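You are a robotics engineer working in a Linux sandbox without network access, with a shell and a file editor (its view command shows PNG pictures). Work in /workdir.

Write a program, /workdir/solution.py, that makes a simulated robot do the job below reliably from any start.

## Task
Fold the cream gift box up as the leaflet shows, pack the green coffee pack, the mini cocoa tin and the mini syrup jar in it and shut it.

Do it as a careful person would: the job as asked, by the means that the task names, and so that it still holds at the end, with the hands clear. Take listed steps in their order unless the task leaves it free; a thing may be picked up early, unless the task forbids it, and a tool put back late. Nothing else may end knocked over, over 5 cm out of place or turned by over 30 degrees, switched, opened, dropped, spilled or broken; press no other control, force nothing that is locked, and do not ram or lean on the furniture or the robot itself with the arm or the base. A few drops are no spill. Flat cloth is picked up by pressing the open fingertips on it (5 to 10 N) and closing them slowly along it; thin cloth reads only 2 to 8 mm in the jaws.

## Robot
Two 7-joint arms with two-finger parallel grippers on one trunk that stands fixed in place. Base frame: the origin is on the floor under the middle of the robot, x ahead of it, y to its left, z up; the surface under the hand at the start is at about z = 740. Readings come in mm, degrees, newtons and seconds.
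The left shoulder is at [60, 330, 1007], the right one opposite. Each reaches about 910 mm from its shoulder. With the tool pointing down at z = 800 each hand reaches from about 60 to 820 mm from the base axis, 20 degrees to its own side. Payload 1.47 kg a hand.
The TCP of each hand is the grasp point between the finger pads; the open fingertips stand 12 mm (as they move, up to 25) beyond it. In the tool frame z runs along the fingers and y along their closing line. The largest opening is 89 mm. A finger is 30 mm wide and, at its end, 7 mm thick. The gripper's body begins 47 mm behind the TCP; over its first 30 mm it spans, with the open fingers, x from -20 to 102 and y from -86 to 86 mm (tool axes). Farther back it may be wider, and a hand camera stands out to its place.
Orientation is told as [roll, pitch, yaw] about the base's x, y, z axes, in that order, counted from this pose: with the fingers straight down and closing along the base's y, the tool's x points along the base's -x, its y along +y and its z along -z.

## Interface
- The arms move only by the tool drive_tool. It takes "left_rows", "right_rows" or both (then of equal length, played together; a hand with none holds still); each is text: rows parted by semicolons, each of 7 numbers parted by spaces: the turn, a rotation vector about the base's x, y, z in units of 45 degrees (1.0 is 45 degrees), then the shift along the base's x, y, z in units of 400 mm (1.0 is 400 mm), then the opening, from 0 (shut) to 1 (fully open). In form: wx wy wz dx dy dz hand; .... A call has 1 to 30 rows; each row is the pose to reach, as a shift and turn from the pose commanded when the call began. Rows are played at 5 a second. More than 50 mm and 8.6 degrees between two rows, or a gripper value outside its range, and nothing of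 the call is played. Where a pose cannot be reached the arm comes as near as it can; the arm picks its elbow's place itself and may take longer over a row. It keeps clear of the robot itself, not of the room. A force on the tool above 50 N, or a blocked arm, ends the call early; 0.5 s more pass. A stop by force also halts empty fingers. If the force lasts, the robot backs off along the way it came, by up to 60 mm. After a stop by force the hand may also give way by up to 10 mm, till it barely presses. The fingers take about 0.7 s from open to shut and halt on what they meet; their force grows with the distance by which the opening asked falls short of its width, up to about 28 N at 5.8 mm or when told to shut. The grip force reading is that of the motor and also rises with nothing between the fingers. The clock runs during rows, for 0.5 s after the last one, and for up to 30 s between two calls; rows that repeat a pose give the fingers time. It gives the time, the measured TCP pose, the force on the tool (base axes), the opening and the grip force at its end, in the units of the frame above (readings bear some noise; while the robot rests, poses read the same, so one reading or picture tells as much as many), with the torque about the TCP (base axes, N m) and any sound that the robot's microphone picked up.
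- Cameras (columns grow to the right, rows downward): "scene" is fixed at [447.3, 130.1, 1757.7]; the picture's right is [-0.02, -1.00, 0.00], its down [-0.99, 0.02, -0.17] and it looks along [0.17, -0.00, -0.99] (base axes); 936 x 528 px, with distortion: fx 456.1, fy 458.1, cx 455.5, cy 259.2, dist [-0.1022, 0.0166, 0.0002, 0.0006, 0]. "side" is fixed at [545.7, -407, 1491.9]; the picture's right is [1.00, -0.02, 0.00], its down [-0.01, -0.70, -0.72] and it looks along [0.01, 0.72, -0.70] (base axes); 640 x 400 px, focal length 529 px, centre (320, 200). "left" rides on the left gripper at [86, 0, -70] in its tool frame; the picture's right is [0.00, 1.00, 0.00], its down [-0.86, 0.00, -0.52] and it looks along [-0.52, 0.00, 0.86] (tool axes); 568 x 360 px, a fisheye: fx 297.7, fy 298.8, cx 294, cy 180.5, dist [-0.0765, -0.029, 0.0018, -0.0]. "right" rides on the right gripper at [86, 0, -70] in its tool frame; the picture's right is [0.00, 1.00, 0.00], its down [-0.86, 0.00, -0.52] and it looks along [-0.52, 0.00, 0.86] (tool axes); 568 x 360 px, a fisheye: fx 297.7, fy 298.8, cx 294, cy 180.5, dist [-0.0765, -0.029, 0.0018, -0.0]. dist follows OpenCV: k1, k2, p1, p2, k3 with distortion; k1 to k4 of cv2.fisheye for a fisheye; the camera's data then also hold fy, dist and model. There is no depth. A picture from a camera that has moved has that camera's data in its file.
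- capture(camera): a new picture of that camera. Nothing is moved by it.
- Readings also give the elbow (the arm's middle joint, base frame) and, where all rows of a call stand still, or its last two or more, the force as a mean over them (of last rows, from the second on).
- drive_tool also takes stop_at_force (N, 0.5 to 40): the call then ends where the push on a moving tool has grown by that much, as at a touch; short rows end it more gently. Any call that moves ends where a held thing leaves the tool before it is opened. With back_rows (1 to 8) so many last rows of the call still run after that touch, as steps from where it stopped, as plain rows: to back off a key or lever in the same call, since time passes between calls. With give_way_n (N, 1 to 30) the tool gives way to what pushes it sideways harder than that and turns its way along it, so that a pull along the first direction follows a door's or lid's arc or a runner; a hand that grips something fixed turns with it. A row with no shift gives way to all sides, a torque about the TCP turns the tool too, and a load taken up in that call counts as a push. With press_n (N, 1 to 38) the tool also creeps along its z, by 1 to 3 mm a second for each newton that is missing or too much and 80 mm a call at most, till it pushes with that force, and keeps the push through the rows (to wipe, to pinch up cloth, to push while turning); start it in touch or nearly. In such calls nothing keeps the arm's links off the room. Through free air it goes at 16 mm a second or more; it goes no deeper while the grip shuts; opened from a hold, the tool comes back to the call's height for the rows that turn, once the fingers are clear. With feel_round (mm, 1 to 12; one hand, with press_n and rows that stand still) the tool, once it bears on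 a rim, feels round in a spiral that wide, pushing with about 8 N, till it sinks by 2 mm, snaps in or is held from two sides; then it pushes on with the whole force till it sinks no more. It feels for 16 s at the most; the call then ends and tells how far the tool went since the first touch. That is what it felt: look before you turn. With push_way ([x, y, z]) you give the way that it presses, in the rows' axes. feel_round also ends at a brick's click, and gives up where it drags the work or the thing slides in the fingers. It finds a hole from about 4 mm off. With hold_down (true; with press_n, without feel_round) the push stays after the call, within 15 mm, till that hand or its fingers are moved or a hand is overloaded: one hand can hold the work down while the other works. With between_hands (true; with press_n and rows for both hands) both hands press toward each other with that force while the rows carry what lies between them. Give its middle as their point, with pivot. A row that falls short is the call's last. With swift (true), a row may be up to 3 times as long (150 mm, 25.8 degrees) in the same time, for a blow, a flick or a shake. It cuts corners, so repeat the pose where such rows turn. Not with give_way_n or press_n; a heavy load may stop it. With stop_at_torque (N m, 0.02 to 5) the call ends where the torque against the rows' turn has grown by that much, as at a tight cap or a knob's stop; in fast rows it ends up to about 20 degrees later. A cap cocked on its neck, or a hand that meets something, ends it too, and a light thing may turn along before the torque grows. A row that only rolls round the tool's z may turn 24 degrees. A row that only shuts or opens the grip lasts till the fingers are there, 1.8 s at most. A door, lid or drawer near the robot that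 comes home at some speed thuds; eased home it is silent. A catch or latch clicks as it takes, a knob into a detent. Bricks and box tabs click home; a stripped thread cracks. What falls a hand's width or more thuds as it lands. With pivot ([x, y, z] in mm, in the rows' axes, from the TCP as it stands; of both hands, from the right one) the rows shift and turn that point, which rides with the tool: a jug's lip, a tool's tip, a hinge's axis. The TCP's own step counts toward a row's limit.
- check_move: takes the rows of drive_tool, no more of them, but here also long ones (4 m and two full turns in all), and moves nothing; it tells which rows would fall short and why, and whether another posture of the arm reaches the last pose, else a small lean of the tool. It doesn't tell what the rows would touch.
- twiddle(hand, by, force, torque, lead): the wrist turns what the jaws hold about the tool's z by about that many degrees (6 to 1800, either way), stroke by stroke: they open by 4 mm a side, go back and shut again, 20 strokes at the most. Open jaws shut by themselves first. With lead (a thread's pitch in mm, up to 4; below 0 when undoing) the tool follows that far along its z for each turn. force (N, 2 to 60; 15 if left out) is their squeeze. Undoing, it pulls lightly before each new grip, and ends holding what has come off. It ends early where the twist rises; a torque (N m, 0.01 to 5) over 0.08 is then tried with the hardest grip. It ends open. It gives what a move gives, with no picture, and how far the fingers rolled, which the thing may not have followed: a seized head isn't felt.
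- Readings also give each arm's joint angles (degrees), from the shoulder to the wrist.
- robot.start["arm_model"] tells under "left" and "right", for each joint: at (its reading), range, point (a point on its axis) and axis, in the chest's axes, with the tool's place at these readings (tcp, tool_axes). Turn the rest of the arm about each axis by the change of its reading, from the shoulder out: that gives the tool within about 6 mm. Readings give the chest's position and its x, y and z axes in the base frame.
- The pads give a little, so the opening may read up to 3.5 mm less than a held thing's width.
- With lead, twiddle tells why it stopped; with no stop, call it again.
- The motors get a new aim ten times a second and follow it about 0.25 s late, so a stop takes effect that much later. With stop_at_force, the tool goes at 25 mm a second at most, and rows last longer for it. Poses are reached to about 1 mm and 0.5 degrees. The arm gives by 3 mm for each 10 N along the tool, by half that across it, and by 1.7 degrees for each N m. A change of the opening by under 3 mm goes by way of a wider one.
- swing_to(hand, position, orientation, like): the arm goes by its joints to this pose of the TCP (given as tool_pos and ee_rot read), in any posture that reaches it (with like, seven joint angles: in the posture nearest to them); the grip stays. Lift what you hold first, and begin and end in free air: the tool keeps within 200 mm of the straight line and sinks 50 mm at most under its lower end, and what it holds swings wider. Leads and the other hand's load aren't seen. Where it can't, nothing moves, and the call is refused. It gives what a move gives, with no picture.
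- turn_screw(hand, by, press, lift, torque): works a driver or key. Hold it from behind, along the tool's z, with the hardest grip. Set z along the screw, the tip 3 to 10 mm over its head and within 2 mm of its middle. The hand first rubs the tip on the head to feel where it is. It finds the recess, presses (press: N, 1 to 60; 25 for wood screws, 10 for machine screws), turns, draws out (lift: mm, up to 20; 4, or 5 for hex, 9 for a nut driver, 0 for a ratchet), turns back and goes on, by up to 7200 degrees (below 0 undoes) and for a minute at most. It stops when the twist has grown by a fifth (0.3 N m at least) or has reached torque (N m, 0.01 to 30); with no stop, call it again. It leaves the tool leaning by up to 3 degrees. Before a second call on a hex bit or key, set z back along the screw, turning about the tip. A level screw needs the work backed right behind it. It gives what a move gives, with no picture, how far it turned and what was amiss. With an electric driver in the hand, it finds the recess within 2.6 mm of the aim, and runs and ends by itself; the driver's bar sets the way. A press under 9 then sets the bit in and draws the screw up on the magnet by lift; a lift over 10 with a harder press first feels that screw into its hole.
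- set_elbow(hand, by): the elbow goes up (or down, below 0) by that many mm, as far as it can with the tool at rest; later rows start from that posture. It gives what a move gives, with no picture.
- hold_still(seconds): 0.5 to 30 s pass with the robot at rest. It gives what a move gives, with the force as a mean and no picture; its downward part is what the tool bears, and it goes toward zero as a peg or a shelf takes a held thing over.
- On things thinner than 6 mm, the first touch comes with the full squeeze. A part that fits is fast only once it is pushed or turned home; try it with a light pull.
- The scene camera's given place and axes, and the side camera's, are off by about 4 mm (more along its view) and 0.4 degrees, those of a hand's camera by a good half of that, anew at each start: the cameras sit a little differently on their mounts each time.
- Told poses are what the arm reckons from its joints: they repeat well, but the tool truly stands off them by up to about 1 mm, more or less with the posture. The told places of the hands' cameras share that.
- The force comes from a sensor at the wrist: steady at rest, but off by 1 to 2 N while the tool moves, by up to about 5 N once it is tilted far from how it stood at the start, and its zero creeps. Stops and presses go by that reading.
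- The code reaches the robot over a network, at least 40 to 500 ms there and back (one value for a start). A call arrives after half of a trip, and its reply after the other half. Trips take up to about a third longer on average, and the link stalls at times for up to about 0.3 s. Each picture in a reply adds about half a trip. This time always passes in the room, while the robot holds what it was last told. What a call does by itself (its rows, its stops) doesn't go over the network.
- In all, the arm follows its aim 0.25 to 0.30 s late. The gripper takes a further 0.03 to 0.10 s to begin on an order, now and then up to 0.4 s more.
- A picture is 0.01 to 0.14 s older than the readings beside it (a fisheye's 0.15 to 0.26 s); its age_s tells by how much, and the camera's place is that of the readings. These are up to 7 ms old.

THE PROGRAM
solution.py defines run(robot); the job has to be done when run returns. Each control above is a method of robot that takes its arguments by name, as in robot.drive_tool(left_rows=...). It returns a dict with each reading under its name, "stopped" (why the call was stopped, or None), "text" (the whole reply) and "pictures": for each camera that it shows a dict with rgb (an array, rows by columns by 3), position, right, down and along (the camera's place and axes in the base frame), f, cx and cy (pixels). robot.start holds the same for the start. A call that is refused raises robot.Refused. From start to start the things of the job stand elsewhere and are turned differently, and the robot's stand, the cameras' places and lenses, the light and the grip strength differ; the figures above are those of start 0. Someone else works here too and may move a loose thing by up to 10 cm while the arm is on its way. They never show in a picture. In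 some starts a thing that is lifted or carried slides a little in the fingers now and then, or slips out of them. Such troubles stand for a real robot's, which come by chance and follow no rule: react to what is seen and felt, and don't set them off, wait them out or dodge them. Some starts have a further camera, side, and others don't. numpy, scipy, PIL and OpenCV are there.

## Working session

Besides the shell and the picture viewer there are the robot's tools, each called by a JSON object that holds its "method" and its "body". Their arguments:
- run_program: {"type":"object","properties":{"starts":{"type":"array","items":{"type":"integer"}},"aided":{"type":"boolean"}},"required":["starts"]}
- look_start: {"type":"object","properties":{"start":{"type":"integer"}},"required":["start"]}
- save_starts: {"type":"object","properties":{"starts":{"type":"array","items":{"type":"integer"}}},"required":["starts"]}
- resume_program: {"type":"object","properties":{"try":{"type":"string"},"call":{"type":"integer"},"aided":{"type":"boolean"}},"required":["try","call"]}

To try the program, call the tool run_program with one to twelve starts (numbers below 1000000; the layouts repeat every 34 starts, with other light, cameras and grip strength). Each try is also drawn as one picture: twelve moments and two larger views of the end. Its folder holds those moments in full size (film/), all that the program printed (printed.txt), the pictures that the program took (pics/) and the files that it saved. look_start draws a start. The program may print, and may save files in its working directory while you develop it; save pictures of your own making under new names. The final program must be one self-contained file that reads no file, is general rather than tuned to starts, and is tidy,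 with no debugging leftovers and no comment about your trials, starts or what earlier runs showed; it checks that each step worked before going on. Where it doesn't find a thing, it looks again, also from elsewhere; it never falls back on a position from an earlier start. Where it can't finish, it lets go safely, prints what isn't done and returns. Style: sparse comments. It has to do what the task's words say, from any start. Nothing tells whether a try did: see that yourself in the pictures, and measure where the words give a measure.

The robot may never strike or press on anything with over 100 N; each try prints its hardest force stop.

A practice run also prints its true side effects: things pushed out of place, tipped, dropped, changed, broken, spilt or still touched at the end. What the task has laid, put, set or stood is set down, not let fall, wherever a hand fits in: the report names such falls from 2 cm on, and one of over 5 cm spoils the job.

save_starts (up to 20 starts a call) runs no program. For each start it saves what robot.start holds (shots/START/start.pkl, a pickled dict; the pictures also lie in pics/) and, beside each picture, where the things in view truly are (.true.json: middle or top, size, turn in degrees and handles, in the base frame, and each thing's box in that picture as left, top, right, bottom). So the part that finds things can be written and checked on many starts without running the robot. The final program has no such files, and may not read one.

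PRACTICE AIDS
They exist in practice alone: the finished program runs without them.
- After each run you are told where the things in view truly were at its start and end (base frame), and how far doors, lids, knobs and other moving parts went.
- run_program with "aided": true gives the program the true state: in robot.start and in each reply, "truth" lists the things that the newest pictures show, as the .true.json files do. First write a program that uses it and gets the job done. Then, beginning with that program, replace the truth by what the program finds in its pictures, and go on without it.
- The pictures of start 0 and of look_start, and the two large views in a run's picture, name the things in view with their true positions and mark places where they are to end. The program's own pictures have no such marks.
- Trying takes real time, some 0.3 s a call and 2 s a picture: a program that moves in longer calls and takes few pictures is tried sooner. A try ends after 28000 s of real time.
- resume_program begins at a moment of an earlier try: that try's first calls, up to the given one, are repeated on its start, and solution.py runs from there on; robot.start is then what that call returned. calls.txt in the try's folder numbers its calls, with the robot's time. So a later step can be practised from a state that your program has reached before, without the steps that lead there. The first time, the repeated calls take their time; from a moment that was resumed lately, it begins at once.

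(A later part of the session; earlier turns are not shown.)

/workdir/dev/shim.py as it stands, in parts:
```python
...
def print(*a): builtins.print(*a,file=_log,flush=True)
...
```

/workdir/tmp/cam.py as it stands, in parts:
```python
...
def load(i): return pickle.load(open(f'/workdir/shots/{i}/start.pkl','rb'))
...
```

```bash
cd /workdir; cat dev/packing.py
```

```text
def grasp(frame, item, lean, width, floor=0.):
    """The left hand astride an item that stands at a frame, leaning to that frame's -x."""
    return frame.at([0, 0, floor + item.size[2] - 14], leaning(1, -X, 0, lean), min(width + 20, SPAN))


def slot_of(site, item):
    return site.box.sub([*item.slot, 0])


def carry_path(site, pick, put):
    """Low, and round the open lid."""
    gate = site.box.out([np.clip(400 - site.box.o[0], -25, 25), 250, 0])
    up, over = shifted(pick, CARRY * Z), shifted(put, CARRY * Z)
    gate[2] = up[0][2]
    first, second = (np.linalg.norm(gate - pose[0]) for pose in (up, over))
    return [up, (gate, *between(up, over, first / (first + second))[1:]), over]


def grasps(site, item, turns, leans):
    """The ways to take an item (heading, lean, width) that keep fingers and camera off its neighbours, roomiest first."""
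    found = []
    for turn, lean in itertools.product(turns, leans):
        heading = wrap(turn + (site.box.yaw if item.round else item.frame.yaw))
        width = item.size[0] if turn % 180 else item.size[1]
        points = [(x, y * (width / 2 + 20), 0) for x in (-22, 0, 15) for y in (-1, 1)]
        points += [(x, y, 0) for x in (-100, -130) for y in (-22, 22)] * (lean > 20)
        frame = Frame.flat(*item.frame.o[:2], heading)
        knuckles = frame.out([(-50 * sin(lean), y * (width / 2 + 55), 0) for y in (-1, 1)])
        room = min(site.clearance(frame.out(points), item).min(), site.rig.wall - knuckles[:, 1].max())
        if room > 0:
            found.append((min(room, 12) - .3 * lean - .03 * abs(wrap(heading - site.box.yaw - 30)), heading, lean, width))
    return [way[1:] for way in sorted(found, reverse=True)]


def free_spot(site, item):
    """A clear place beside the box, within easy reach."""
    spots = [site.box.out([x, y, 0]) for x in range(-40, 161, 20) for y in range(220, 341, 20)]
    return max((spot for spot in spots if spot[0] > site.edges[0] + 50),
               key=lambda spot: min(site.clearance(spot, item), 95) - .1 * np.linalg.norm(spot - site.box.out([0, 260, 0])))


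def plan_pick(site, item):
    """A grasp and a plan that take an item to its slot, or else to a spot where it is easier to take."""
    options = []
    for direct in (True, False):
        turns = range(0, 360, 30) if item.round else range(0, 360, 180 if direct else 90)
        ways, paths = grasps(site, item, turns, (16, 26) if direct else (5, 16, 28, 40))[:8], []
        spots = [None if direct else Frame.flat(*free_spot(site, item)[:2], 0 if width == item.size[1] else 80) for _, _, width in ways]
        for (heading, lean, width), spot in zip(ways, spots):
            pick = grasp(Frame.flat(*item.frame.o[:2], heading), item, lean, width)
            put = grasp(spot or slot_of(site, item), item, lean, width)
            carry = carry_path(site, pick, put) if direct else [shifted(pose, CARRY * Z) for pose in (pick, put)]
            paths.append([shifted(pick, HOVER * Z), pick, *carry, put])
        if paths:
            plan = site.rig.choose('left', paths, enough=12)
            options.append((min(plan.least, 12) + 4 * direct, plan, ways[plan.number], spots[plan.number]))
            if plan.least > 8:
                break
    return max((option for option in options if option[1].least >= 2), key=lambda option: option[0], default=[0])[1:]


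def draw_out(site, item):
    """Drags an item that there is no room to grasp into the open, with the shut fingertips on its top."""
    rig, start, goal = site.rig, item.frame.o, free_spot(site, item)
    shift = max((70 * rot(Z, angle) @ X for angle in range(0, 360, 15)), key=lambda shift: (
        min(site.clearance(start + np.outer([.5, 1], shift), item).min(), 70) - .3 * np.linalg.norm(start + shift - goal)))
    paths = []
    for lean, heading, camera in itertools.product((25, 40, 55), (10, 35, 70), (X, -Y)):
        R = rot(Z, heading) @ leaning(1, camera, 0, lean)
        top = WORLD.at(start - .06 * shift + (item.size[2] + 8) * Z, R, 0, tip(0, -15 * camera[0]))
        paths.append([shifted(top, by) for by in (70 * Z, 0, shift, shift + 70 * Z)])
    rig.go('left', rig.enter('left', *paths, enough=12).path[1], step=12, touch=8)
    if rig.feel('left', -Z, 3.5, 12, 1):
        rig.move('left', shift, step=6)
        item.frame = Frame(start + shift, item.frame.R)
    rig.move('left', 70 * Z)
    rig.park('left')


def set_down(site, put, width):
    """Lowers the load until it bears, lets go and backs off."""
    rig = site.rig
    rig.go('left', shifted(put, 22 * Z, 0), step=12, touch=8)
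    if rig.feel('left', -Z, 2.5, 32, 2) is None:
        raise Trouble('the load met no floor')
    note(rig, 'down at %.1f' % (rig.cmd['left'][0] - put[0])[2], 'left')
    rig.release('left', width + 7, 90)


def pack(site, item):
    rig = site.rig
    for attempt in range(6):
        site.find(item)
        choice = plan_pick(site, item)
        if not choice:
            draw_out(site, item)
            continue
        plan, (heading, lean, width), spot = choice
        rig.follow('left', plan)
        before = item.frame
        if not site.spot(item, site.look('left')):
            rig.park('left')
            continue
        turn = 0 if item.round else wrap(2 * (item.frame.yaw - before.yaw)) / 2
        if np.linalg.norm(item.frame.o - before.o) > 12 or abs(turn) > 12:
            continue
        pick = grasp(Frame.flat(*item.frame.o[:2], heading + turn), item, lean, width)
        rig.go('left', shifted(pick, 50 * Z), step=25)
        rig.go('left', pick, step=12, touch=8)
        rig.take('left', item.name, width - 5, width + 4)
        if spot:
            put = grasp(spot, item, lean, width)
            rig.go('left', *[shifted(pose, CARRY * Z, 0) for pose in (pick, put)], step=25)
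            item.frame = spot.sub([0, 0, 0], rot(Z, 90 * (width != item.size[1])))
            set_down(site, put, width)
            continue
        carry = carry_path(site, pick, grasp(slot_of(site, item), item, lean, width, CARD))
        rig.go('left', *[shifted(pose, 0, 0) for pose in carry[:2]], step=25)
        site.locate()
        put = grasp(slot_of(site, item), item, lean, width, CARD)
        rig.go('left', shifted(put, CARRY * Z, 0), step=25)
        set_down(site, put, width)
        item.packed = True
        return
    raise Trouble('the %s could not be taken' % item.name)
```

```bash
cd /workdir; cat dev/site.py; cat dev/eyes.py; cat shots/23/pics/*scene.true.json | python3 -c "
import json,sys
d=json.load(sys.stdin)
for t in (d if isinstance(d,list) else d.get('things',d)): print(t)"; cat dev/shim.py
```

```text
FLAT = card_shape({})
LOCKED = {'front ear': 90, 'back ear': 90, 'wall': 90, 'rim': 88, 'inner wall': 92}


class Site:
    """What is known of the table and the things on it."""

    def __init__(self, rig):
        self.rig, self.items = rig, goods()
        self.mounts = {camera: np.zeros(6) for camera in ('scene', 'left')}
        self.box, self.faces, self.edges = None, FLAT, None
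        self.angles, self.loose, self.locked = {}, set(), set()

    def look(self, camera):
        return View(self.rig.robot.capture(camera=camera)['pictures'][camera], self.mounts[camera])

    def look_from(self, point, sides, height=250):
        """A picture by the left hand of a point on the table, from the first of these sides that suits the arm."""
        above = np.array([min(point[0], 700), point[1], TABLE + height])
        paths = [[WORLD.at(above + .3 * height * side, tool(-Z, side), SPAN)] for side in sides]
        plan = self.rig.enter('left', *paths)
        return self.look('left'), plan.number

    def read_room(self, view):
        chart = Chart(view)
        front, right, left = self.edges = chart.edges()
        self.rig.wall = left
        if self.box:
            far = chart.within(front + 250, right + 10, left - 10, 330)
            self.rig.leaflet = chart.leaflet(far & ~chart.shadow(self.faces, self.box))

    def search(self, view, yaws):
        chart = Chart(view)
        front, right, left = self.edges
        near = self.box.o[:2] if self.box else np.array([front + 170, right + 240])
        return fit([view], self.faces, chart.search(self.faces, near, yaws, chart.within(front - 30, right - 30, left, 450)))

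    def survey(self):
        """Finds the table, the leaflet and the blank, and learns the cameras' errors from the blank's outline."""
        rig = self.rig
        self.read_room(View(rig.reply['pictures']['scene'], self.mounts['scene']))
        rig.wall -= 10
        rig.park('right')
        for attempt in range(4):
            for mount in self.mounts.values():
                mount[:] = 0
            scene = self.look('scene')
            self.box, share = self.search(scene, range(0, 360, 5))
            self.read_room(scene)
            rig.wall -= 10
            if share < .4:
                rig.park('left')
                continue
            self.spot_items(scene)
            sides, views = [-X, -Y, X, Y], []
            for _ in range(2):
                view, k = self.look_from(self.box.out([50, 0, 0]), sides)
                views.append(view)
                sides = [sides[k - 2], sides[k - 1], sides[k - 3]] if len(sides) == 4 else sides
            box, share = fit(views, FLAT, self.box, 24)
            box, share = fit(views + [scene], FLAT, box, 24, calibrate=True)
            shares = [fit([view], FLAT, box, 3)[1] for view in views + [scene]]
            note(rig, 'survey %s %s %s' % (np.array(shares) * 100, self.mounts['scene'], self.mounts['left']))
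            if min(shares) > .3:
                self.box = box
                self.shape({})
                self.read_room(scene)
                for view in [scene] + views:
                    self.spot_items(view)
                return
        raise Trouble('the flat box was not found')

    def spot_items(self, view):
        for item in self.items:
            if not item.packed:
                self.spot(item, view)

    def spot(self, item, view):
        """Looks for an item on the table in one picture, and notes its place if it is there."""
        high, low = Chart(view, item.size[2] - 4), Chart(view)
        near = high.spot(item, high.within(*self.edges, 520) & ~high.shadow(self.faces, self.box))
        if near is None:
            return False
        yaws = [0] if item.round else range(0, 180, 10)
        frame = low.search(item.faces, near, yaws, np.linalg.norm(low.POINTS - near, axis=2) < 25)
        frame, share = fit([view], item.faces, frame, 6)
        note(self.rig, 'spot %s %s %.0f %.2f' % (item.name, frame.o[:2], frame.yaw, share))
        # A faint outline will do where a picture from elsewhere has shown the item in the same place.
        agreed = any(np.linalg.norm(place - frame.o) < 6 < np.linalg.norm(eye - view.told.o) for eye, place in item.sightings)
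        item.sightings.append((view.told.o, frame.o))
        if share < (.1 if agreed else .4):
            return False
        item.frame = frame
        return True

    def find(self, item):
        """Finds an item on the table, looking from several places if need be."""
        if self.spot(item, self.look('scene')):
            return
        front, _, left = self.edges
        places = [item.frame.o] * bool(item.frame) + [np.array([front + x, left - 170]) for x in (100, 250, 380)]
        for place in places:
            view, _ = self.look_from(place, [-X, -Y, X])
            if self.spot(item, view) or self.spot(item, self.look('scene')):
                return
        raise Trouble('the %s was not found' % item.name)

    def shape(self, angles):
        self.angles.update(angles)
        self.faces = card_shape(self.angles, self.loose)
        self.place(self.box)

    def gauge(self, name, usual):
        """Measures the angle of a crease. Where it is hidden, it is taken to be the usual one."""
        views, angles = [self.look('scene'), self.look('left')], np.arange(0, usual + 21, 3)
        shapes = [card_shape({**self.angles, name: angle}, [name]) for angle in angles]
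        scores = np.array([met(views, [(face, not firm) for face, firm in faces], self.box)[0] for faces in shapes])
        best = np.where(np.abs(angles - usual) > 15, (scores - 8) / 1.3, scores).argmax()
        peak = np.maximum(scores - .7 * scores[best], 0) * (np.abs(angles - angles[best]) < 7)
        self.shape({name: peak @ angles / peak.sum() if scores[best] > 1.4 * np.median(scores) + 8 else usual})
        note(self.rig, 'gauge %s %.0f (%d/%d)' % (name, self.angles[name], scores[best], np.median(scores)))
        return self.angles[name]

    def confirm(self, name, usual, least):
        if self.gauge(name, usual) < least:
            raise Trouble('the crease of the %s is not bent enough' % name)

    def outline(self):
        """Points round the panels of the box, in its own frame, with the front wall upright."""
        return np.concatenate([ring(face, 30)[0] for face, _ in card_shape({**self.angles, 'front': 90})[::2]])

    def place(self, box):
        corners = np.concatenate([face for face, _ in self.faces])
        parts = corners[corners[:, 2] < 75], corners[corners[:, 2] > 75]
        self.box, self.rig.solids = box, [(box, part.min(0), part.max(0)) for part in parts if len(part)]

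    def locate(self, free=()):
        """Finds the box again, and tells by how much (mm) it has moved. Free hands may be moved for a better view."""
        for attempt in range(3):
            scene = self.look('scene')
            views = [scene, self.look('left')]
            box, share = fit(views, self.faces, self.box, 8)
            other, other_share = fit(views, self.faces, self.search(scene, self.box.yaw + np.arange(-60, 61, 5))[0], 8)
            if other_share > share + .08:
                box, share = other, other_share
            note(self.rig, 'locate %s %.1f share %.2f/%.2f' % (box.o[:2], box.yaw, share, other_share))
            if share > .3 or not free:
                break
            if 'right' in free:
                self.rig.park('right')
            if 'left' in free:
                self.look_from(self.box.o, [rot(Z, 120 * attempt + a) @ Y for a in (45, 90, 0)], 300)
        if share < .15:
            if free:
                raise Trouble('the box was lost from sight')
            return 0.
        moved = np.linalg.norm(box.o - self.box.o) + 2 * abs(wrap(box.yaw - self.box.yaw))
        self.place(box)
        return moved

    def clearance(self, points, ignored=None):
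        """How far points at the table's height are from the wall, the robot, the leaflet and the items."""
        gaps = [self.rig.wall - points[..., 1], points[..., 0] - 190]
        gaps += [self.rig.from_leaflet(points)] if self.rig.leaflet else []
        gaps += [np.linalg.norm((points - item.frame.o)[..., :2], axis=-1) - item.radius
                 for item in self.items if item.frame and not item.packed and item is not ignored]
        return np.min(gaps, 0)


# The blank, in the frame of its base: x toward the lid, y to the left. Hinges lie at half the card's thickness.
CARD, HALF_DEPTH, HALF_WIDTH, HEIGHT = 2.6, 51.4, 93.2, 51.1
EAR_HINGE, LID, WING_HINGE = 90., 99.7, 82.


def mirrored(half):
    return half + [(x, -y) for x, y in half[::-1]]


def panels():
    """Name, parent, hinge point, hinge axis and outline of each panel of the flat blank."""
    top = HALF_DEPTH + HEIGHT
    yield 'base', None, (0, 0), X, mirrored([(-52, 93.2), (52, 93.2)])
    yield 'front', 'base', (-HALF_DEPTH, 0), Y, mirrored([(-91, 3), (-94, 8), (-102, 11), (-102, 91), (-51, 91)])
    yield 'back', 'base', (HALF_DEPTH, 0), -Y, mirrored([(51, 90), (top, 90)])
    yield 'lid', 'back', (top, 0), -Y, mirrored([(top, 82), (top + LID, 82)])
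    yield 'tuck', 'lid', (top + LID, 0), -Y, mirrored([(202, 77), (227, 77), (237, 74.3), (244.3, 67), (247, 57)])
    for side, hand in HAND.items():
        for name, parent, hinge, outline in (
                ('front ear', 'front', EAR_HINGE, [(-54, 90), (-54, 138), (-85, 138), (-99, 114), (-100, 90)]),
                ('back ear', 'back', EAR_HINGE, [(54, 90), (54, 138), (85, 138), (99, 114), (100, 90)]),
                ('wall', 'base', HALF_WIDTH, [(-52.5, 93), (-52.5, 144.3), (52.5, 144.3), (52.5, 93)]),
                ('rim', hand + ' wall', 144.3, [(-52, 144), (-49, 151.1), (49, 151.1), (52, 144)]),
                ('inner wall', hand + ' rim', 151.1, [(-49, 151), (-46, 201.5), (46, 201.5), (49, 151)]),
                ('wing', 'lid', WING_HINGE, [(106, 82), (110, 95), (120, 105), (150, 124), (181, 124), (196, 82)])):
            yield hand + ' ' + name, parent, (0, side * hinge), side * X, [(x, side * y) for x, y in outline]


def card_shape(angles, loose=()):
    """The faces of the box with its creases at these angles, each with whether it hangs on no loose crease."""
    placed, firm, faces = {None: WORLD}, {None: True}, []
    for name, parent, hinge, axis, outline in panels():
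        hinge, turn = np.array([*hinge, CARD / 2]), rot(axis, angles.get(name, 0))
        placed[name], firm[name] = placed[parent].sub(hinge - turn @ hinge, turn), firm[parent] and name not in loose
        faces += [(placed[name].out([(x, y, z) for x, y in outline]), firm[name]) for z in (0, CARD)]
    return faces


def prism(outline, height):
    low, high = (np.array([(x, y, z) for x, y in outline], float) for z in (0, height))
    sides = [np.array([low[k - 1], low[k], high[k], high[k - 1]]) for k in range(len(low))]
    return [(face, True) for face in [low, high] + sides]


def ring(face, step):
    """Points along the edges of a face, and the way each edge runs."""
    points, ways = [], []
    for a, b in zip(face, np.roll(face, -1, 0)):
        n = int(np.linalg.norm(b - a) / step) + 1
        points += [a + (b - a) * (k + .5) / n for k in range(n)]
        ways += [unit(b - a)] * n
    return np.array(points), np.array(ways)


def yellowness(rgb):
    """Low on the blue table and higher on everything that lies on it, in light and shade alike."""
    level = np.log(rgb + 6)
    return (level[..., 0] + level[..., 1]) / 2 - level[..., 2]


class View:
    """A picture. The mount is the camera's error: a shift (mm) and a turn (degrees) in its own axes."""

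    def __init__(self, picture, mount):
        self.data, self.mount = picture, mount
        self.rgb = picture['rgb'].astype(np.float32)
        self.told = Frame(picture['position'], np.stack([picture[k] for k in ('right', 'down', 'along')], 1))

    def pixels(self, points):
        camera = self.told.sub(self.mount[:3], Rotation.from_rotvec(np.radians(self.mount[3:])).as_matrix())
        x, y, z = np.moveaxis(camera.into(points), -1, 0)
        k = self.data.get('dist', np.zeros(5))
        off = np.hypot(x, y) + 1e-9
        if self.data.get('model') == 'fisheye':
            r = np.minimum(np.arctan2(off, z), 1.3)
            gain = r * np.polyval([*k[3::-1], 1], r * r) / off
            x, y = x * gain, y * gain
        else:
            z = np.maximum(z, off / 1.7)
            x, y, r2 = x / z, y / z, (off / z) ** 2
            gain = np.polyval([k[4], k[1], k[0], 1], r2)
            x, y = (x * gain + 2 * k[2] * x * y + k[3] * (r2 + 2 * x * x), y * gain + 2 * k[3] * x * y + k[2] * (r2 + 2 * y * y))
        f = self.data['f']
        return np.stack([f * x + self.data['cx'], self.data.get('fy', f) * y + self.data['cy']], -1)

    def read(self, pixels, image=None):
        """The values at a two-dimensional array of pixels; NaN outside the picture."""
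        image = self.rgb if image is None else image
        return cv2.remap(image, pixels.astype(np.float32), None, cv2.INTER_LINEAR, borderValue=(np.nan,) * 4)

    def cover(self, faces, frame):
        mask = np.zeros(self.rgb.shape[:2], np.uint8)
        for face, _ in faces:
            corners = np.concatenate([np.linspace(a, b, 5)[:-1] for a, b in zip(face, np.roll(face, -1, 0))])
            cv2.fillPoly(mask, [(self.pixels(frame.out(corners)) * 16).astype(np.int32)], 1, shift=4)
        return mask.astype(np.float32)

    def contour(self, faces, frame):
        """The points of the trusted faces that lie on the silhouette, their pixels and the outward normals there."""
        points, ways = (np.concatenate(k) for k in zip(*[ring(face, 6) for face, sure in faces if sure]))
        at = self.pixels(frame.out(points))
        way = self.pixels(frame.out(points + ways)) - at
        normal = way[:, ::-1] * [1, -1] / (np.linalg.norm(way, axis=1, keepdims=True) + 1e-9)
        covered = self.read(at[:, None] + normal[:, None] * np.array([-3, -1.2, 1.2, 3])[:, None], self.cover(faces, frame))
        behind, ahead = covered[:, :2].mean(1), covered[:, 2:].mean(1)
        keep = np.abs(behind - ahead) > .85
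        return points[keep], at[keep], (normal * np.sign(behind - ahead)[:, None])[keep]

    def edges(self, faces, frame, reach):
        """Where the silhouette's points truly meet the table, within reach (mm); and how many were looked for."""
        points, at, normal = self.contour(faces, frame)
        if not len(points):
            return points, at, normal, 0
        n = int(reach * self.data['f'] / np.linalg.norm(self.told.o - frame.o)) + 2
        steps = np.arange(-n - 4, n + 5)
        rgb = self.read(at[:, None] + normal[:, None] * steps[:, None])
        yellow = ndimage.uniform_filter1d(np.nan_to_num(yellowness(rgb), nan=9), 3)
        inside, outside = yellow[:, 1:-7], yellow[:, 7:-1]
        table = np.percentile(outside.min(1), 25)
        fall = np.where((outside < table + .25) & (inside < 3), np.minimum(inside - outside, .5), 0)
< truncated lines 292-338 >
...lass Chart:
    """A picture redrawn on a level plane: rows run along x, columns along y."""
    CELL = 3.
    CORNER = np.array([120., -420.])
    POINTS = CORNER + CELL * np.moveaxis(np.mgrid[:380, :380], 0, -1)

    def __init__(self, view, height=0.):
        self.view = view
        self.pixels = view.pixels(np.dstack([self.POINTS, np.full(self.POINTS.shape[:2], TABLE + height)]))
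        self.rgb = view.read(self.pixels, cv2.GaussianBlur(view.rgb, (0, 0), .7))
        yellow, red = yellowness(self.rgb), np.log((self.rgb[..., 0] + 6) / (self.rgb[..., 1] + 6))
        lit = np.where(self.rgb.max(-1) > 25, yellow, np.nan)[70:260, 130:330]
        table = yellow < np.nanpercentile(lit, 8) + .1
        self.yellow, self.red = yellow - np.median(yellow[table]), red - np.median(red[table])
        self.blue = self.yellow < .14

    def edges(self):
        """The blue table's front, right and left edge."""
        blue = ndimage.binary_opening(self.blue, iterations=3)
        rows, columns = (np.flatnonzero(blue.sum(axis) > 25) for axis in (1, 0))
        return (*self.POINTS[rows[0], columns[0]] - self.CELL / 2, self.POINTS[0, columns[-1], 1])

    def within(self, front, right, left, depth):
        x, y = np.moveaxis(self.POINTS, -1, 0)
        return (x > front) & (x < front + depth) & (y > right) & (y < left)

    def shadow(self, faces, frame):
        """The cells that a shape hides, with a margin."""
        return ndimage.binary_dilation(self.view.read(self.pixels, self.view.cover(faces, frame)) > .5, iterations=4)

    def leaflet(self, allowed):
        """The middle of the leaflet's foot, with x running away from it."""
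        labels, _ = ndimage.label(ndimage.binary_opening(~self.blue & allowed, iterations=5))
        far = labels[np.flatnonzero(allowed.any(1))[-8]]
        if not far.any():
            return None
        hull = cv2.convexHull(self.POINTS[labels == np.bincount(far[far > 0]).argmax()].astype(np.float32))[:, 0]
        sides = [(a, b) for a, b in zip(hull, np.roll(hull, -1, 0)) if a[1] - b[1] > 2 * abs(a[0] - b[0])]
        a, b = max(sides, key=lambda side: side[0][1] - side[1][1])
        foot = Frame.flat(*a, np.degrees(np.arctan2(b[0] - a[0], a[1] - b[1])))
        x, y, _ = foot.into(np.c_[hull, np.full(len(hull), TABLE)]).T
        return foot.sub([0, (y[x < 25].min() + y[x < 25].max()) / 2, 0])

    def spot(self, item, allowed):
        """Where the most of an item's colour lies amid blue, if there is enough of it."""
        colour = ndimage.uniform_filter((item.colour(self.yellow, self.red) & allowed).astype(float), 13)
        blue = self.blue.astype(float)
        around = (ndimage.uniform_filter(blue, 37) * 37 ** 2 - ndimage.uniform_filter(blue, 25) * 25 ** 2) / (37 ** 2 - 25 ** 2)
        score = ndimage.gaussian_filter(colour, 3) * (around > .3)
        return self.POINTS[np.unravel_index(score.argmax(), score.shape)] if score.max() > item.share else None

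    def search(self, faces, near, yaws, allowed):
        """The frame at which a shape's silhouette best parts something from the table."""
        image = np.nan_to_num(np.clip(self.yellow - .25, -.2, .2)).astype(np.float32)
        cell, best = np.round((near - self.CORNER) / self.CELL).astype(int), (-np.inf, None)
        half = int(max(np.abs(face).max() for face, _ in faces) * 1.25 / self.CELL) + 6
        patch = np.dstack([self.POINTS[tuple(cell)] + self.CELL * np.moveaxis(np.mgrid[-half:half + 1, -half:half + 1], 0, -1),
                           np.full((2 * half + 1,) * 2, TABLE)])
        padded, pixels = np.pad(image, half), self.view.pixels(patch)
        for yaw in yaws:
            mask = np.nan_to_num(self.view.read(pixels, self.view.cover(faces, Frame.flat(*self.POINTS[tuple(cell)], yaw))))
            score = cv2.matchTemplate(padded, mask - cv2.GaussianBlur(mask, (0, 0), 4), cv2.TM_CCORR) * allowed
            if score.max() > best[0]:
                best = score.max(), Frame.flat(*self.POINTS[np.unravel_index(score.argmax(), score.shape)], yaw)
        return best[1]


class Item:
    """Something to pack: its size, its place in the box and its colour against the table's."""

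    def __init__(self, name, size, slot, share, colour):
        self.name, self.size, self.slot, self.share, self.colour = name, size, slot, share, colour
        self.round = size[0] == size[1]
        self.radius = size[0] / 2 if self.round else np.hypot(*size[:2]) / 2
        self.frame, self.packed, self.sightings = None, False, []
        corners = [(cos(a), sin(a)) for a in range(0, 360, 20)] if self.round else [(1, 1), (-1, 1), (-1, -1), (1, -1)]
        self.faces = prism(np.array(corners) * size[:2] / 2, size[2])


def goods():
    return [Item('coffee pack', (75, 42, 32), (4, 46), .3, lambda yellow, red: (yellow > .2) & (red < .2 * yellow)),
            Item('cocoa tin', (44, 44, 37), (21, -8), .07, lambda yellow, red: (red > .4) & (red > .8 * yellow)),
            Item('syrup jar', (40, 40, 40), (-15, -47), .25, lambda yellow, red: (yellow > .68) & (red < .58 * yellow))]
{'name': 'cream gift box', 'centre': [515.0, 46.0, 741.0], 'size': [186.0, 103.0, 3.0], 'yaw': -99.0, 'tilt': 0, 'foot_top_z': [740.0, 743.0], 'box': [476, 254, 579, 341]}
{'name': 'green coffee pack', 'centre': [745.0, 361.0, 756.0], 'size': [42.0, 75.0, 32.0], 'yaw': -112.0, 'tilt': 0, 'foot_top_z': [740.0, 772.0], 'box': [388, 125, 427, 168]}
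{'name': 'cream gift box inside', 'top': [519.0, 45.0, 743.0], 'size': [142.0, 76.0], 'yaw': -99.0}
{'name': 'mini cocoa tin', 'centre': [596.0, 288.0, 758.0], 'size': [44.0, 44.0, 37.0], 'yaw': 69.0, 'tilt': 0, 'foot_top_z': [740.0, 777.0], 'box': [411, 212, 434, 238]}
{'name': 'mini syrup jar', 'centre': [566.0, 378.0, 760.0], 'size': [40.0, 40.0, 40.0], 'yaw': 48.0, 'tilt': 0, 'foot_top_z': [740.0, 780.0], 'box': [363, 215, 386, 239]}
{'name': 'cream gift box right outer wall', 'centre': [496.0, -72.0, 741.0], 'moves': 'turns', 'axis': [-0.99, 0.16, 0.0], 'pivot': [500.0, -46.0, 741.0], 'now': -0.0, 'shut_open': [90.0, 0.0], 'box': [564, 305, 604, 349]}
{'name': 'cream gift box right back ear', 'centre': [572.0, -77.0, 741.0], 'handles': [[565.0, -93.0, 741.0]], 'moves': 'turns', 'axis': [-0.99, 0.16, 0.0], 'pivot': [577.0, -55.0, 741.0], 'now': 0.0, 'shut_open': [90.0, 0.0]}
{'name': 'cream gift box back wall', 'centre': [591.0, 34.0, 741.0], 'moves': 'turns', 'axis': [-0.16, -0.99, 0.0], 'pivot': [565.0, 38.0, 741.0], 'now': -0.0, 'shut_open': [90.0, 0.0], 'box': [498, 231, 579, 273]}
{'name': 'cream gift box right wall top', 'centre': [491.0, -100.0, 741.0], 'moves': 'turns', 'axis': [-0.99, 0.16, 0.0], 'pivot': [492.0, -97.0, 741.0], 'now': -0.0, 'shut_open': [90.0, 0.0]}
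{'name': 'cream gift box right front ear', 'centre': [422.0, -53.0, 741.0], 'handles': [[423.0, -71.0, 741.0]], 'moves': 'turns', 'axis': [-0.99, 0.16, 0.0], 'pivot': [424.0, -31.0, 741.0], 'now': -0.0, 'shut_open': [90.0, 0.0], 'box': [553, 342, 580, 368]}
{'name': 'cream gift box front wall', 'centre': [439.0, 58.0, 741.0], 'moves': 'turns', 'axis': [0.16, 0.99, 0.0], 'pivot': [464.0, 54.0, 741.0], 'now': 0.0, 'shut_open': [90.0, 0.0], 'box': [467, 302, 563, 365]}
{'name': 'cream gift box right inner wall', 'centre': [487.0, -128.0, 741.0], 'handles': [[484.0, -145.0, 741.0]], 'moves': 'turns', 'axis': [-0.99, 0.16, 0.0], 'pivot': [491.0, -103.0, 741.0], 'now': 0.0, 'shut_open': [90.0, 0.0], 'box': [602, 316, 625, 360]}
{'name': 'cream gift box right lid wing', 'centre': [650.0, -77.0, 741.0], 'handles': [[659.0, -94.0, 741.0]], 'moves': 'turns', 'axis': [-0.99, 0.16, 0.0], 'pivot': [651.0, -59.0, 741.0], 'now': 0.0, 'shut_open': [90.0, 0.0], 'box': [591, 225, 621, 259]}
{'name': 'cream gift box lid', 'centre': [665.0, 22.0, 741.0], 'moves': 'turns', 'axis': [-0.16, -0.99, 0.0], 'pivot': [616.0, 30.0, 741.0], 'now': -0.0, 'shut_open': [90.0, 0.0], 'box': [512, 189, 606, 263]}
{'name': 'cream gift box left outer wall', 'centre': [533.0, 163.0, 741.0], 'moves': 'turns', 'axis': [0.99, -0.16, 0.0], 'pivot': [529.0, 138.0, 741.0], 'now': -0.0, 'shut_open': [90.0, 0.0], 'box': [452, 243, 497, 301]}
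{'name': 'cream gift box left back ear', 'centre': [607.0, 145.0, 741.0], 'handles': [[606.0, 162.0, 741.0]], 'moves': 'turns', 'axis': [0.99, -0.16, 0.0], 'pivot': [605.0, 123.0, 741.0], 'now': 0.0, 'shut_open': [90.0, 0.0], 'box': [479, 228, 509, 253]}


# ---- dev shim ----
import builtins, json, time
np.set_printoptions(precision=1,suppress=True,linewidth=200)
_log=open('log.txt','w')
_jl=open('joints.txt','w')
def print(*a): builtins.print(*a,file=_log,flush=True)
MODEL={'left': {'at': [-66.89, -62.67, 31.98, 135.38, 28.77, 101.67, 135.32], 'range': [[-175.0, 175.0], [-116.0, 118.0], [-175.0, 175.0], [-3.0, 181.0], [-175.0, 175.0], [-95.0, 178.0], [-175.0, 175.0]], 'point': [[60.0, 330.0, 0.0], [60.0, 330.0, 0.0], [-42.2, 90.6, 134.5], [-8.6, 98.5, 174.1], [246.7, 297.7, 310.0], [246.7, 297.7, 310.0], [301.0, 350.9, 213.0]], 'axis': [[0.0, 0.0, -1.0], [-0.9198, 0.3925, 0.0], [0.3487, 0.8171, -0.4592], [-0.6847, 0.5566, 0.4705], [-0.6977, -0.6872, -0.2025], [-0.7016, 0.7126, -0.001], [-0.0009, 0.0006, 1.0]], 'slides': [False, False, False, False, False, False, False], 'tcp': [301.1, 350.8, 63.2], 'tool_axes': [[-1.0, 0.0021, -0.0009], [0.0021, 1.0, -0.0006], [0.0009, -0.0006, -1.0]]}, 'right': {'at': [36.18, 12.6, 6.88, 90.8, -1.54, 76.71, -136.75], 'range': [[-175.0, 175.0], [-116.0, 118.0], [-175.0, 175.0], [-3.0, 181.0], [-175.0, 175.0], [-95.0, 178.0], [-175.0, 175.0]], 'point': [[60.0, -330.0, 0.0], [60.0, -330.0, 0.0], [111.6, -292.3, 285.9], [148.9, -257.2, 274.6], [406.1, -18.1, 271.1], [406.1, -18.1, 271.1], [461.5, 34.0, 174.1]], 'axis': [[0.0, 0.0, 1.0], [-0.5903, 0.8072, 0.0], [0.1761, 0.1288, 0.9759], [-0.6804, 0.7323, 0.0261], [0.7088, 0.6668, -0.2302], [-0.6852, 0.7284, -0.0001], [-0.0001, -0.0003, -1.0]], 'slides': [False, False, False, False, False,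 False, False], 'tcp': [461.4, 33.9, 24.3], 'tool_axes': [[-1.0, -0.0001, 0.0001], [-0.0001, 1.0, -0.0003], [-0.0001, -0.0003, -1.0]]}}
TRUTH={}; FRESH={}
class Spy:
    def __init__(s,robot):
        s.r=robot; s.start=dict(robot.start); s.start.setdefault('arm_model',MODEL); s.Refused=robot.Refused; s.n=0; s.t=s.start.get('t',0); s.note(s.start)
    def note(s,r):
        s.t=r.get('t',s.t)
        if 'left_joint angles' in r: _jl.write(json.dumps([s.n]+[r[h+k] for h in HANDS for k in('_joint angles','_tool_pos','_ee_rot','_elbow','_force','_finger_gap')])+'\n'); _jl.flush()
        if r.get('truth'):
            FRESH.clear()
            for t in r['truth']: k=t['name'].replace('cream gift box ',''); TRUTH[k]=FRESH[k]=t
        odd={k:v for k,v in r.items() if k not in('text','truth','pictures','t','stopped','arm_model','taken','age_s') and not k.startswith(('head pan','left_','right_','chest','stops so far','stopped')) and 'joints allow' not in k}
        if odd or r.get('stopped'): print('   ! call',s.n,(r.get('stopped') or '')[:90],str(odd)[:200])
    def __getattr__(s,name):
        def f(**kw):
            s.n+=1; r=getattr(s.r,name)(**kw); s.note(r)
            if name=='swing_to': print('   swing',kw['hand'],np.array(kw['like']).round(),np.array(r[kw['hand']+'_joint angles']).round(),r['t'])
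            return r
        return f
PIV={'front wall':(-51.4,0),'back wall':(51.4,0),'left outer wall':(0,93.2),'right outer wall':(0,-93.2),'cream gift box':(0,0)}
def truebox():
    t=TRUTH['cream gift box']; P=[];Q=[]
    for k,uv in PIV.items():
        if k in FRESH: P.append(uv); Q.append(FRESH[k].get('pivot',FRESH[k]['centre'])[:2])
    yaw=t['yaw']+90
    if len(P)<3: return Frame.flat(*t['centre'][:2],yaw)
    P=np.array(P,float);Q=np.array(Q,float); p=P-P.mean(0); q=Q-Q.mean(0)
    y2=np.degrees(np.arctan2((p[:,0]*q[:,1]-p[:,1]*q[:,0]).sum(),(p*q).sum())); yaw=yaw+np.clip(wrap(y2-yaw),-.5,.5)*.7
    return Frame.flat(*(Q.mean(0)-rot(Z,yaw)[:2,:2]@P.mean(0)),yaw)
SHORT={'front wall':'F','back wall':'B','lid':'lid','tuck flap':'tuck'}
for s_,S_ in(('left','L'),('right','R')): SHORT.update({s_+' front ear':S_+'fe',s_+' back ear':S_+'be',s_+' outer wall':S_+'o',s_+' wall top':S_+'t',s_+' inner wall':S_+'i',s_+' lid wing':S_+'w'})
def st(rig,tag,h=None,B=None):
    t=TRUTH.get('cream gift box')
    s='%s c%d t%.0f '%(tag,rig.robot.n,rig.robot.t)
    if h: s+='F%s gap%.1f/%.1f '%(rig.force(h) if B is None else B.R.T@rig.force(h),rig.gap(h),rig.reply.get(h+'_finger_force',0))
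    if t: s+=' '.join('%s%s%.0f'%(v,'=' if k in FRESH else '~',TRUTH[k]['now']) for k,v in SHORT.items() if k in TRUTH and abs(TRUTH[k]['now'])>1.5)+' box%s %.0f t%s'%([int(c) for c in t['centre']],wrap(t['yaw']+90),t['tilt'])
    print(s)
def snap(rig,c,name):
    p=rig.robot.capture(camera=c)['pictures'][c]; cv2.imwrite(name+'.png',p['rgb'][...,::-1]); json.dump({k:(v.tolist() if hasattr(v,'tolist') else v) for k,v in p.items() if k!='rgb'},open(name+'.json','w')); return p

def note(rig,tag,h=None): st(rig,tag+(' '+h[0].upper() if h else ''),h)

import pickle, base64
def _fr(f): return f and (f.o.tolist(),f.R.tolist())
def save_state(site,name):
    r=site.rig
    pickle.dump(dict(step=name,n=r.robot.n,box=_fr(site.box),edges=site.edges,wall=r.wall,leaflet=_fr(r.leaflet),mounts={k:v.tolist() for k,v in site.mounts.items()},
        angles=site.angles,loose=site.loose,locked=site.locked,items=[(_fr(i.frame),i.packed) for i in site.items],held=r.held,cmd={h:(c[0].tolist(),c[1].tolist(),float(c[2])) for h,c in r.cmd.items()},truth=TRUTH),open('state_%d.pkl'%r.robot.n,'wb'))
def load_state(robot,text):
    d=pickle.loads(base64.b64decode(text)); TRUTH.update(d['truth']); spy=Spy(robot); spy.n=d['n']; site=Site(Rig(spy)); r=site.rig
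    fr=lambda f: f and Frame(f[0],np.array(f[1]))
    site.box,site.edges,r.wall,r.leaflet,site.angles,site.loose,r.held=fr(d['box']),d['edges'],d['wall'],fr(d['leaflet']),d['angles'],d['loose'],d['held']
    for k,v in d['mounts'].items(): site.mounts[k][:]=v
    for i,(f,p) in zip(site.items,d['items']): i.frame,i.packed=fr(f),p
    r.cmd={h:(np.array(c[0]),np.array(c[1]),c[2]) for h,c in d['cmd'].items()}
    site.locked=d.get('locked',set()); site.shape({})
    return site,d['step']
_steps_for=steps_for
FIRST=LAST=None
def steps_for(site):
    steps=_steps_for(site); names=[n for n,_ in steps]
    steps=steps[names.index(FIRST) if FIRST else 0:names.index(LAST)+1 if LAST else None]
    def wrapped(name,step):
        def f():
            if hasattr(site.rig.robot,'n'): save_state(site,name)
            step()
            if name==LAST: save_state(site,(names+[''])[names.index(name)+1]); raise Done
        return f
    return [(n,wrapped(n,s)) for n,s in steps]
class Done(Exception): pass
VERB=False
_play=Rig.play
def _vplay(rig,paths,*a,**k):
    _play(rig,paths,*a,**k)
    if VERB:
        h=list(paths)[0]; B=truebox() if TRUTH else WORLD
        st(rig,'   . %s %s'%(h[0].upper(),B.into(rig.point(h,tip(rig.gap(h))))),h)
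Rig.play=_vplay
```

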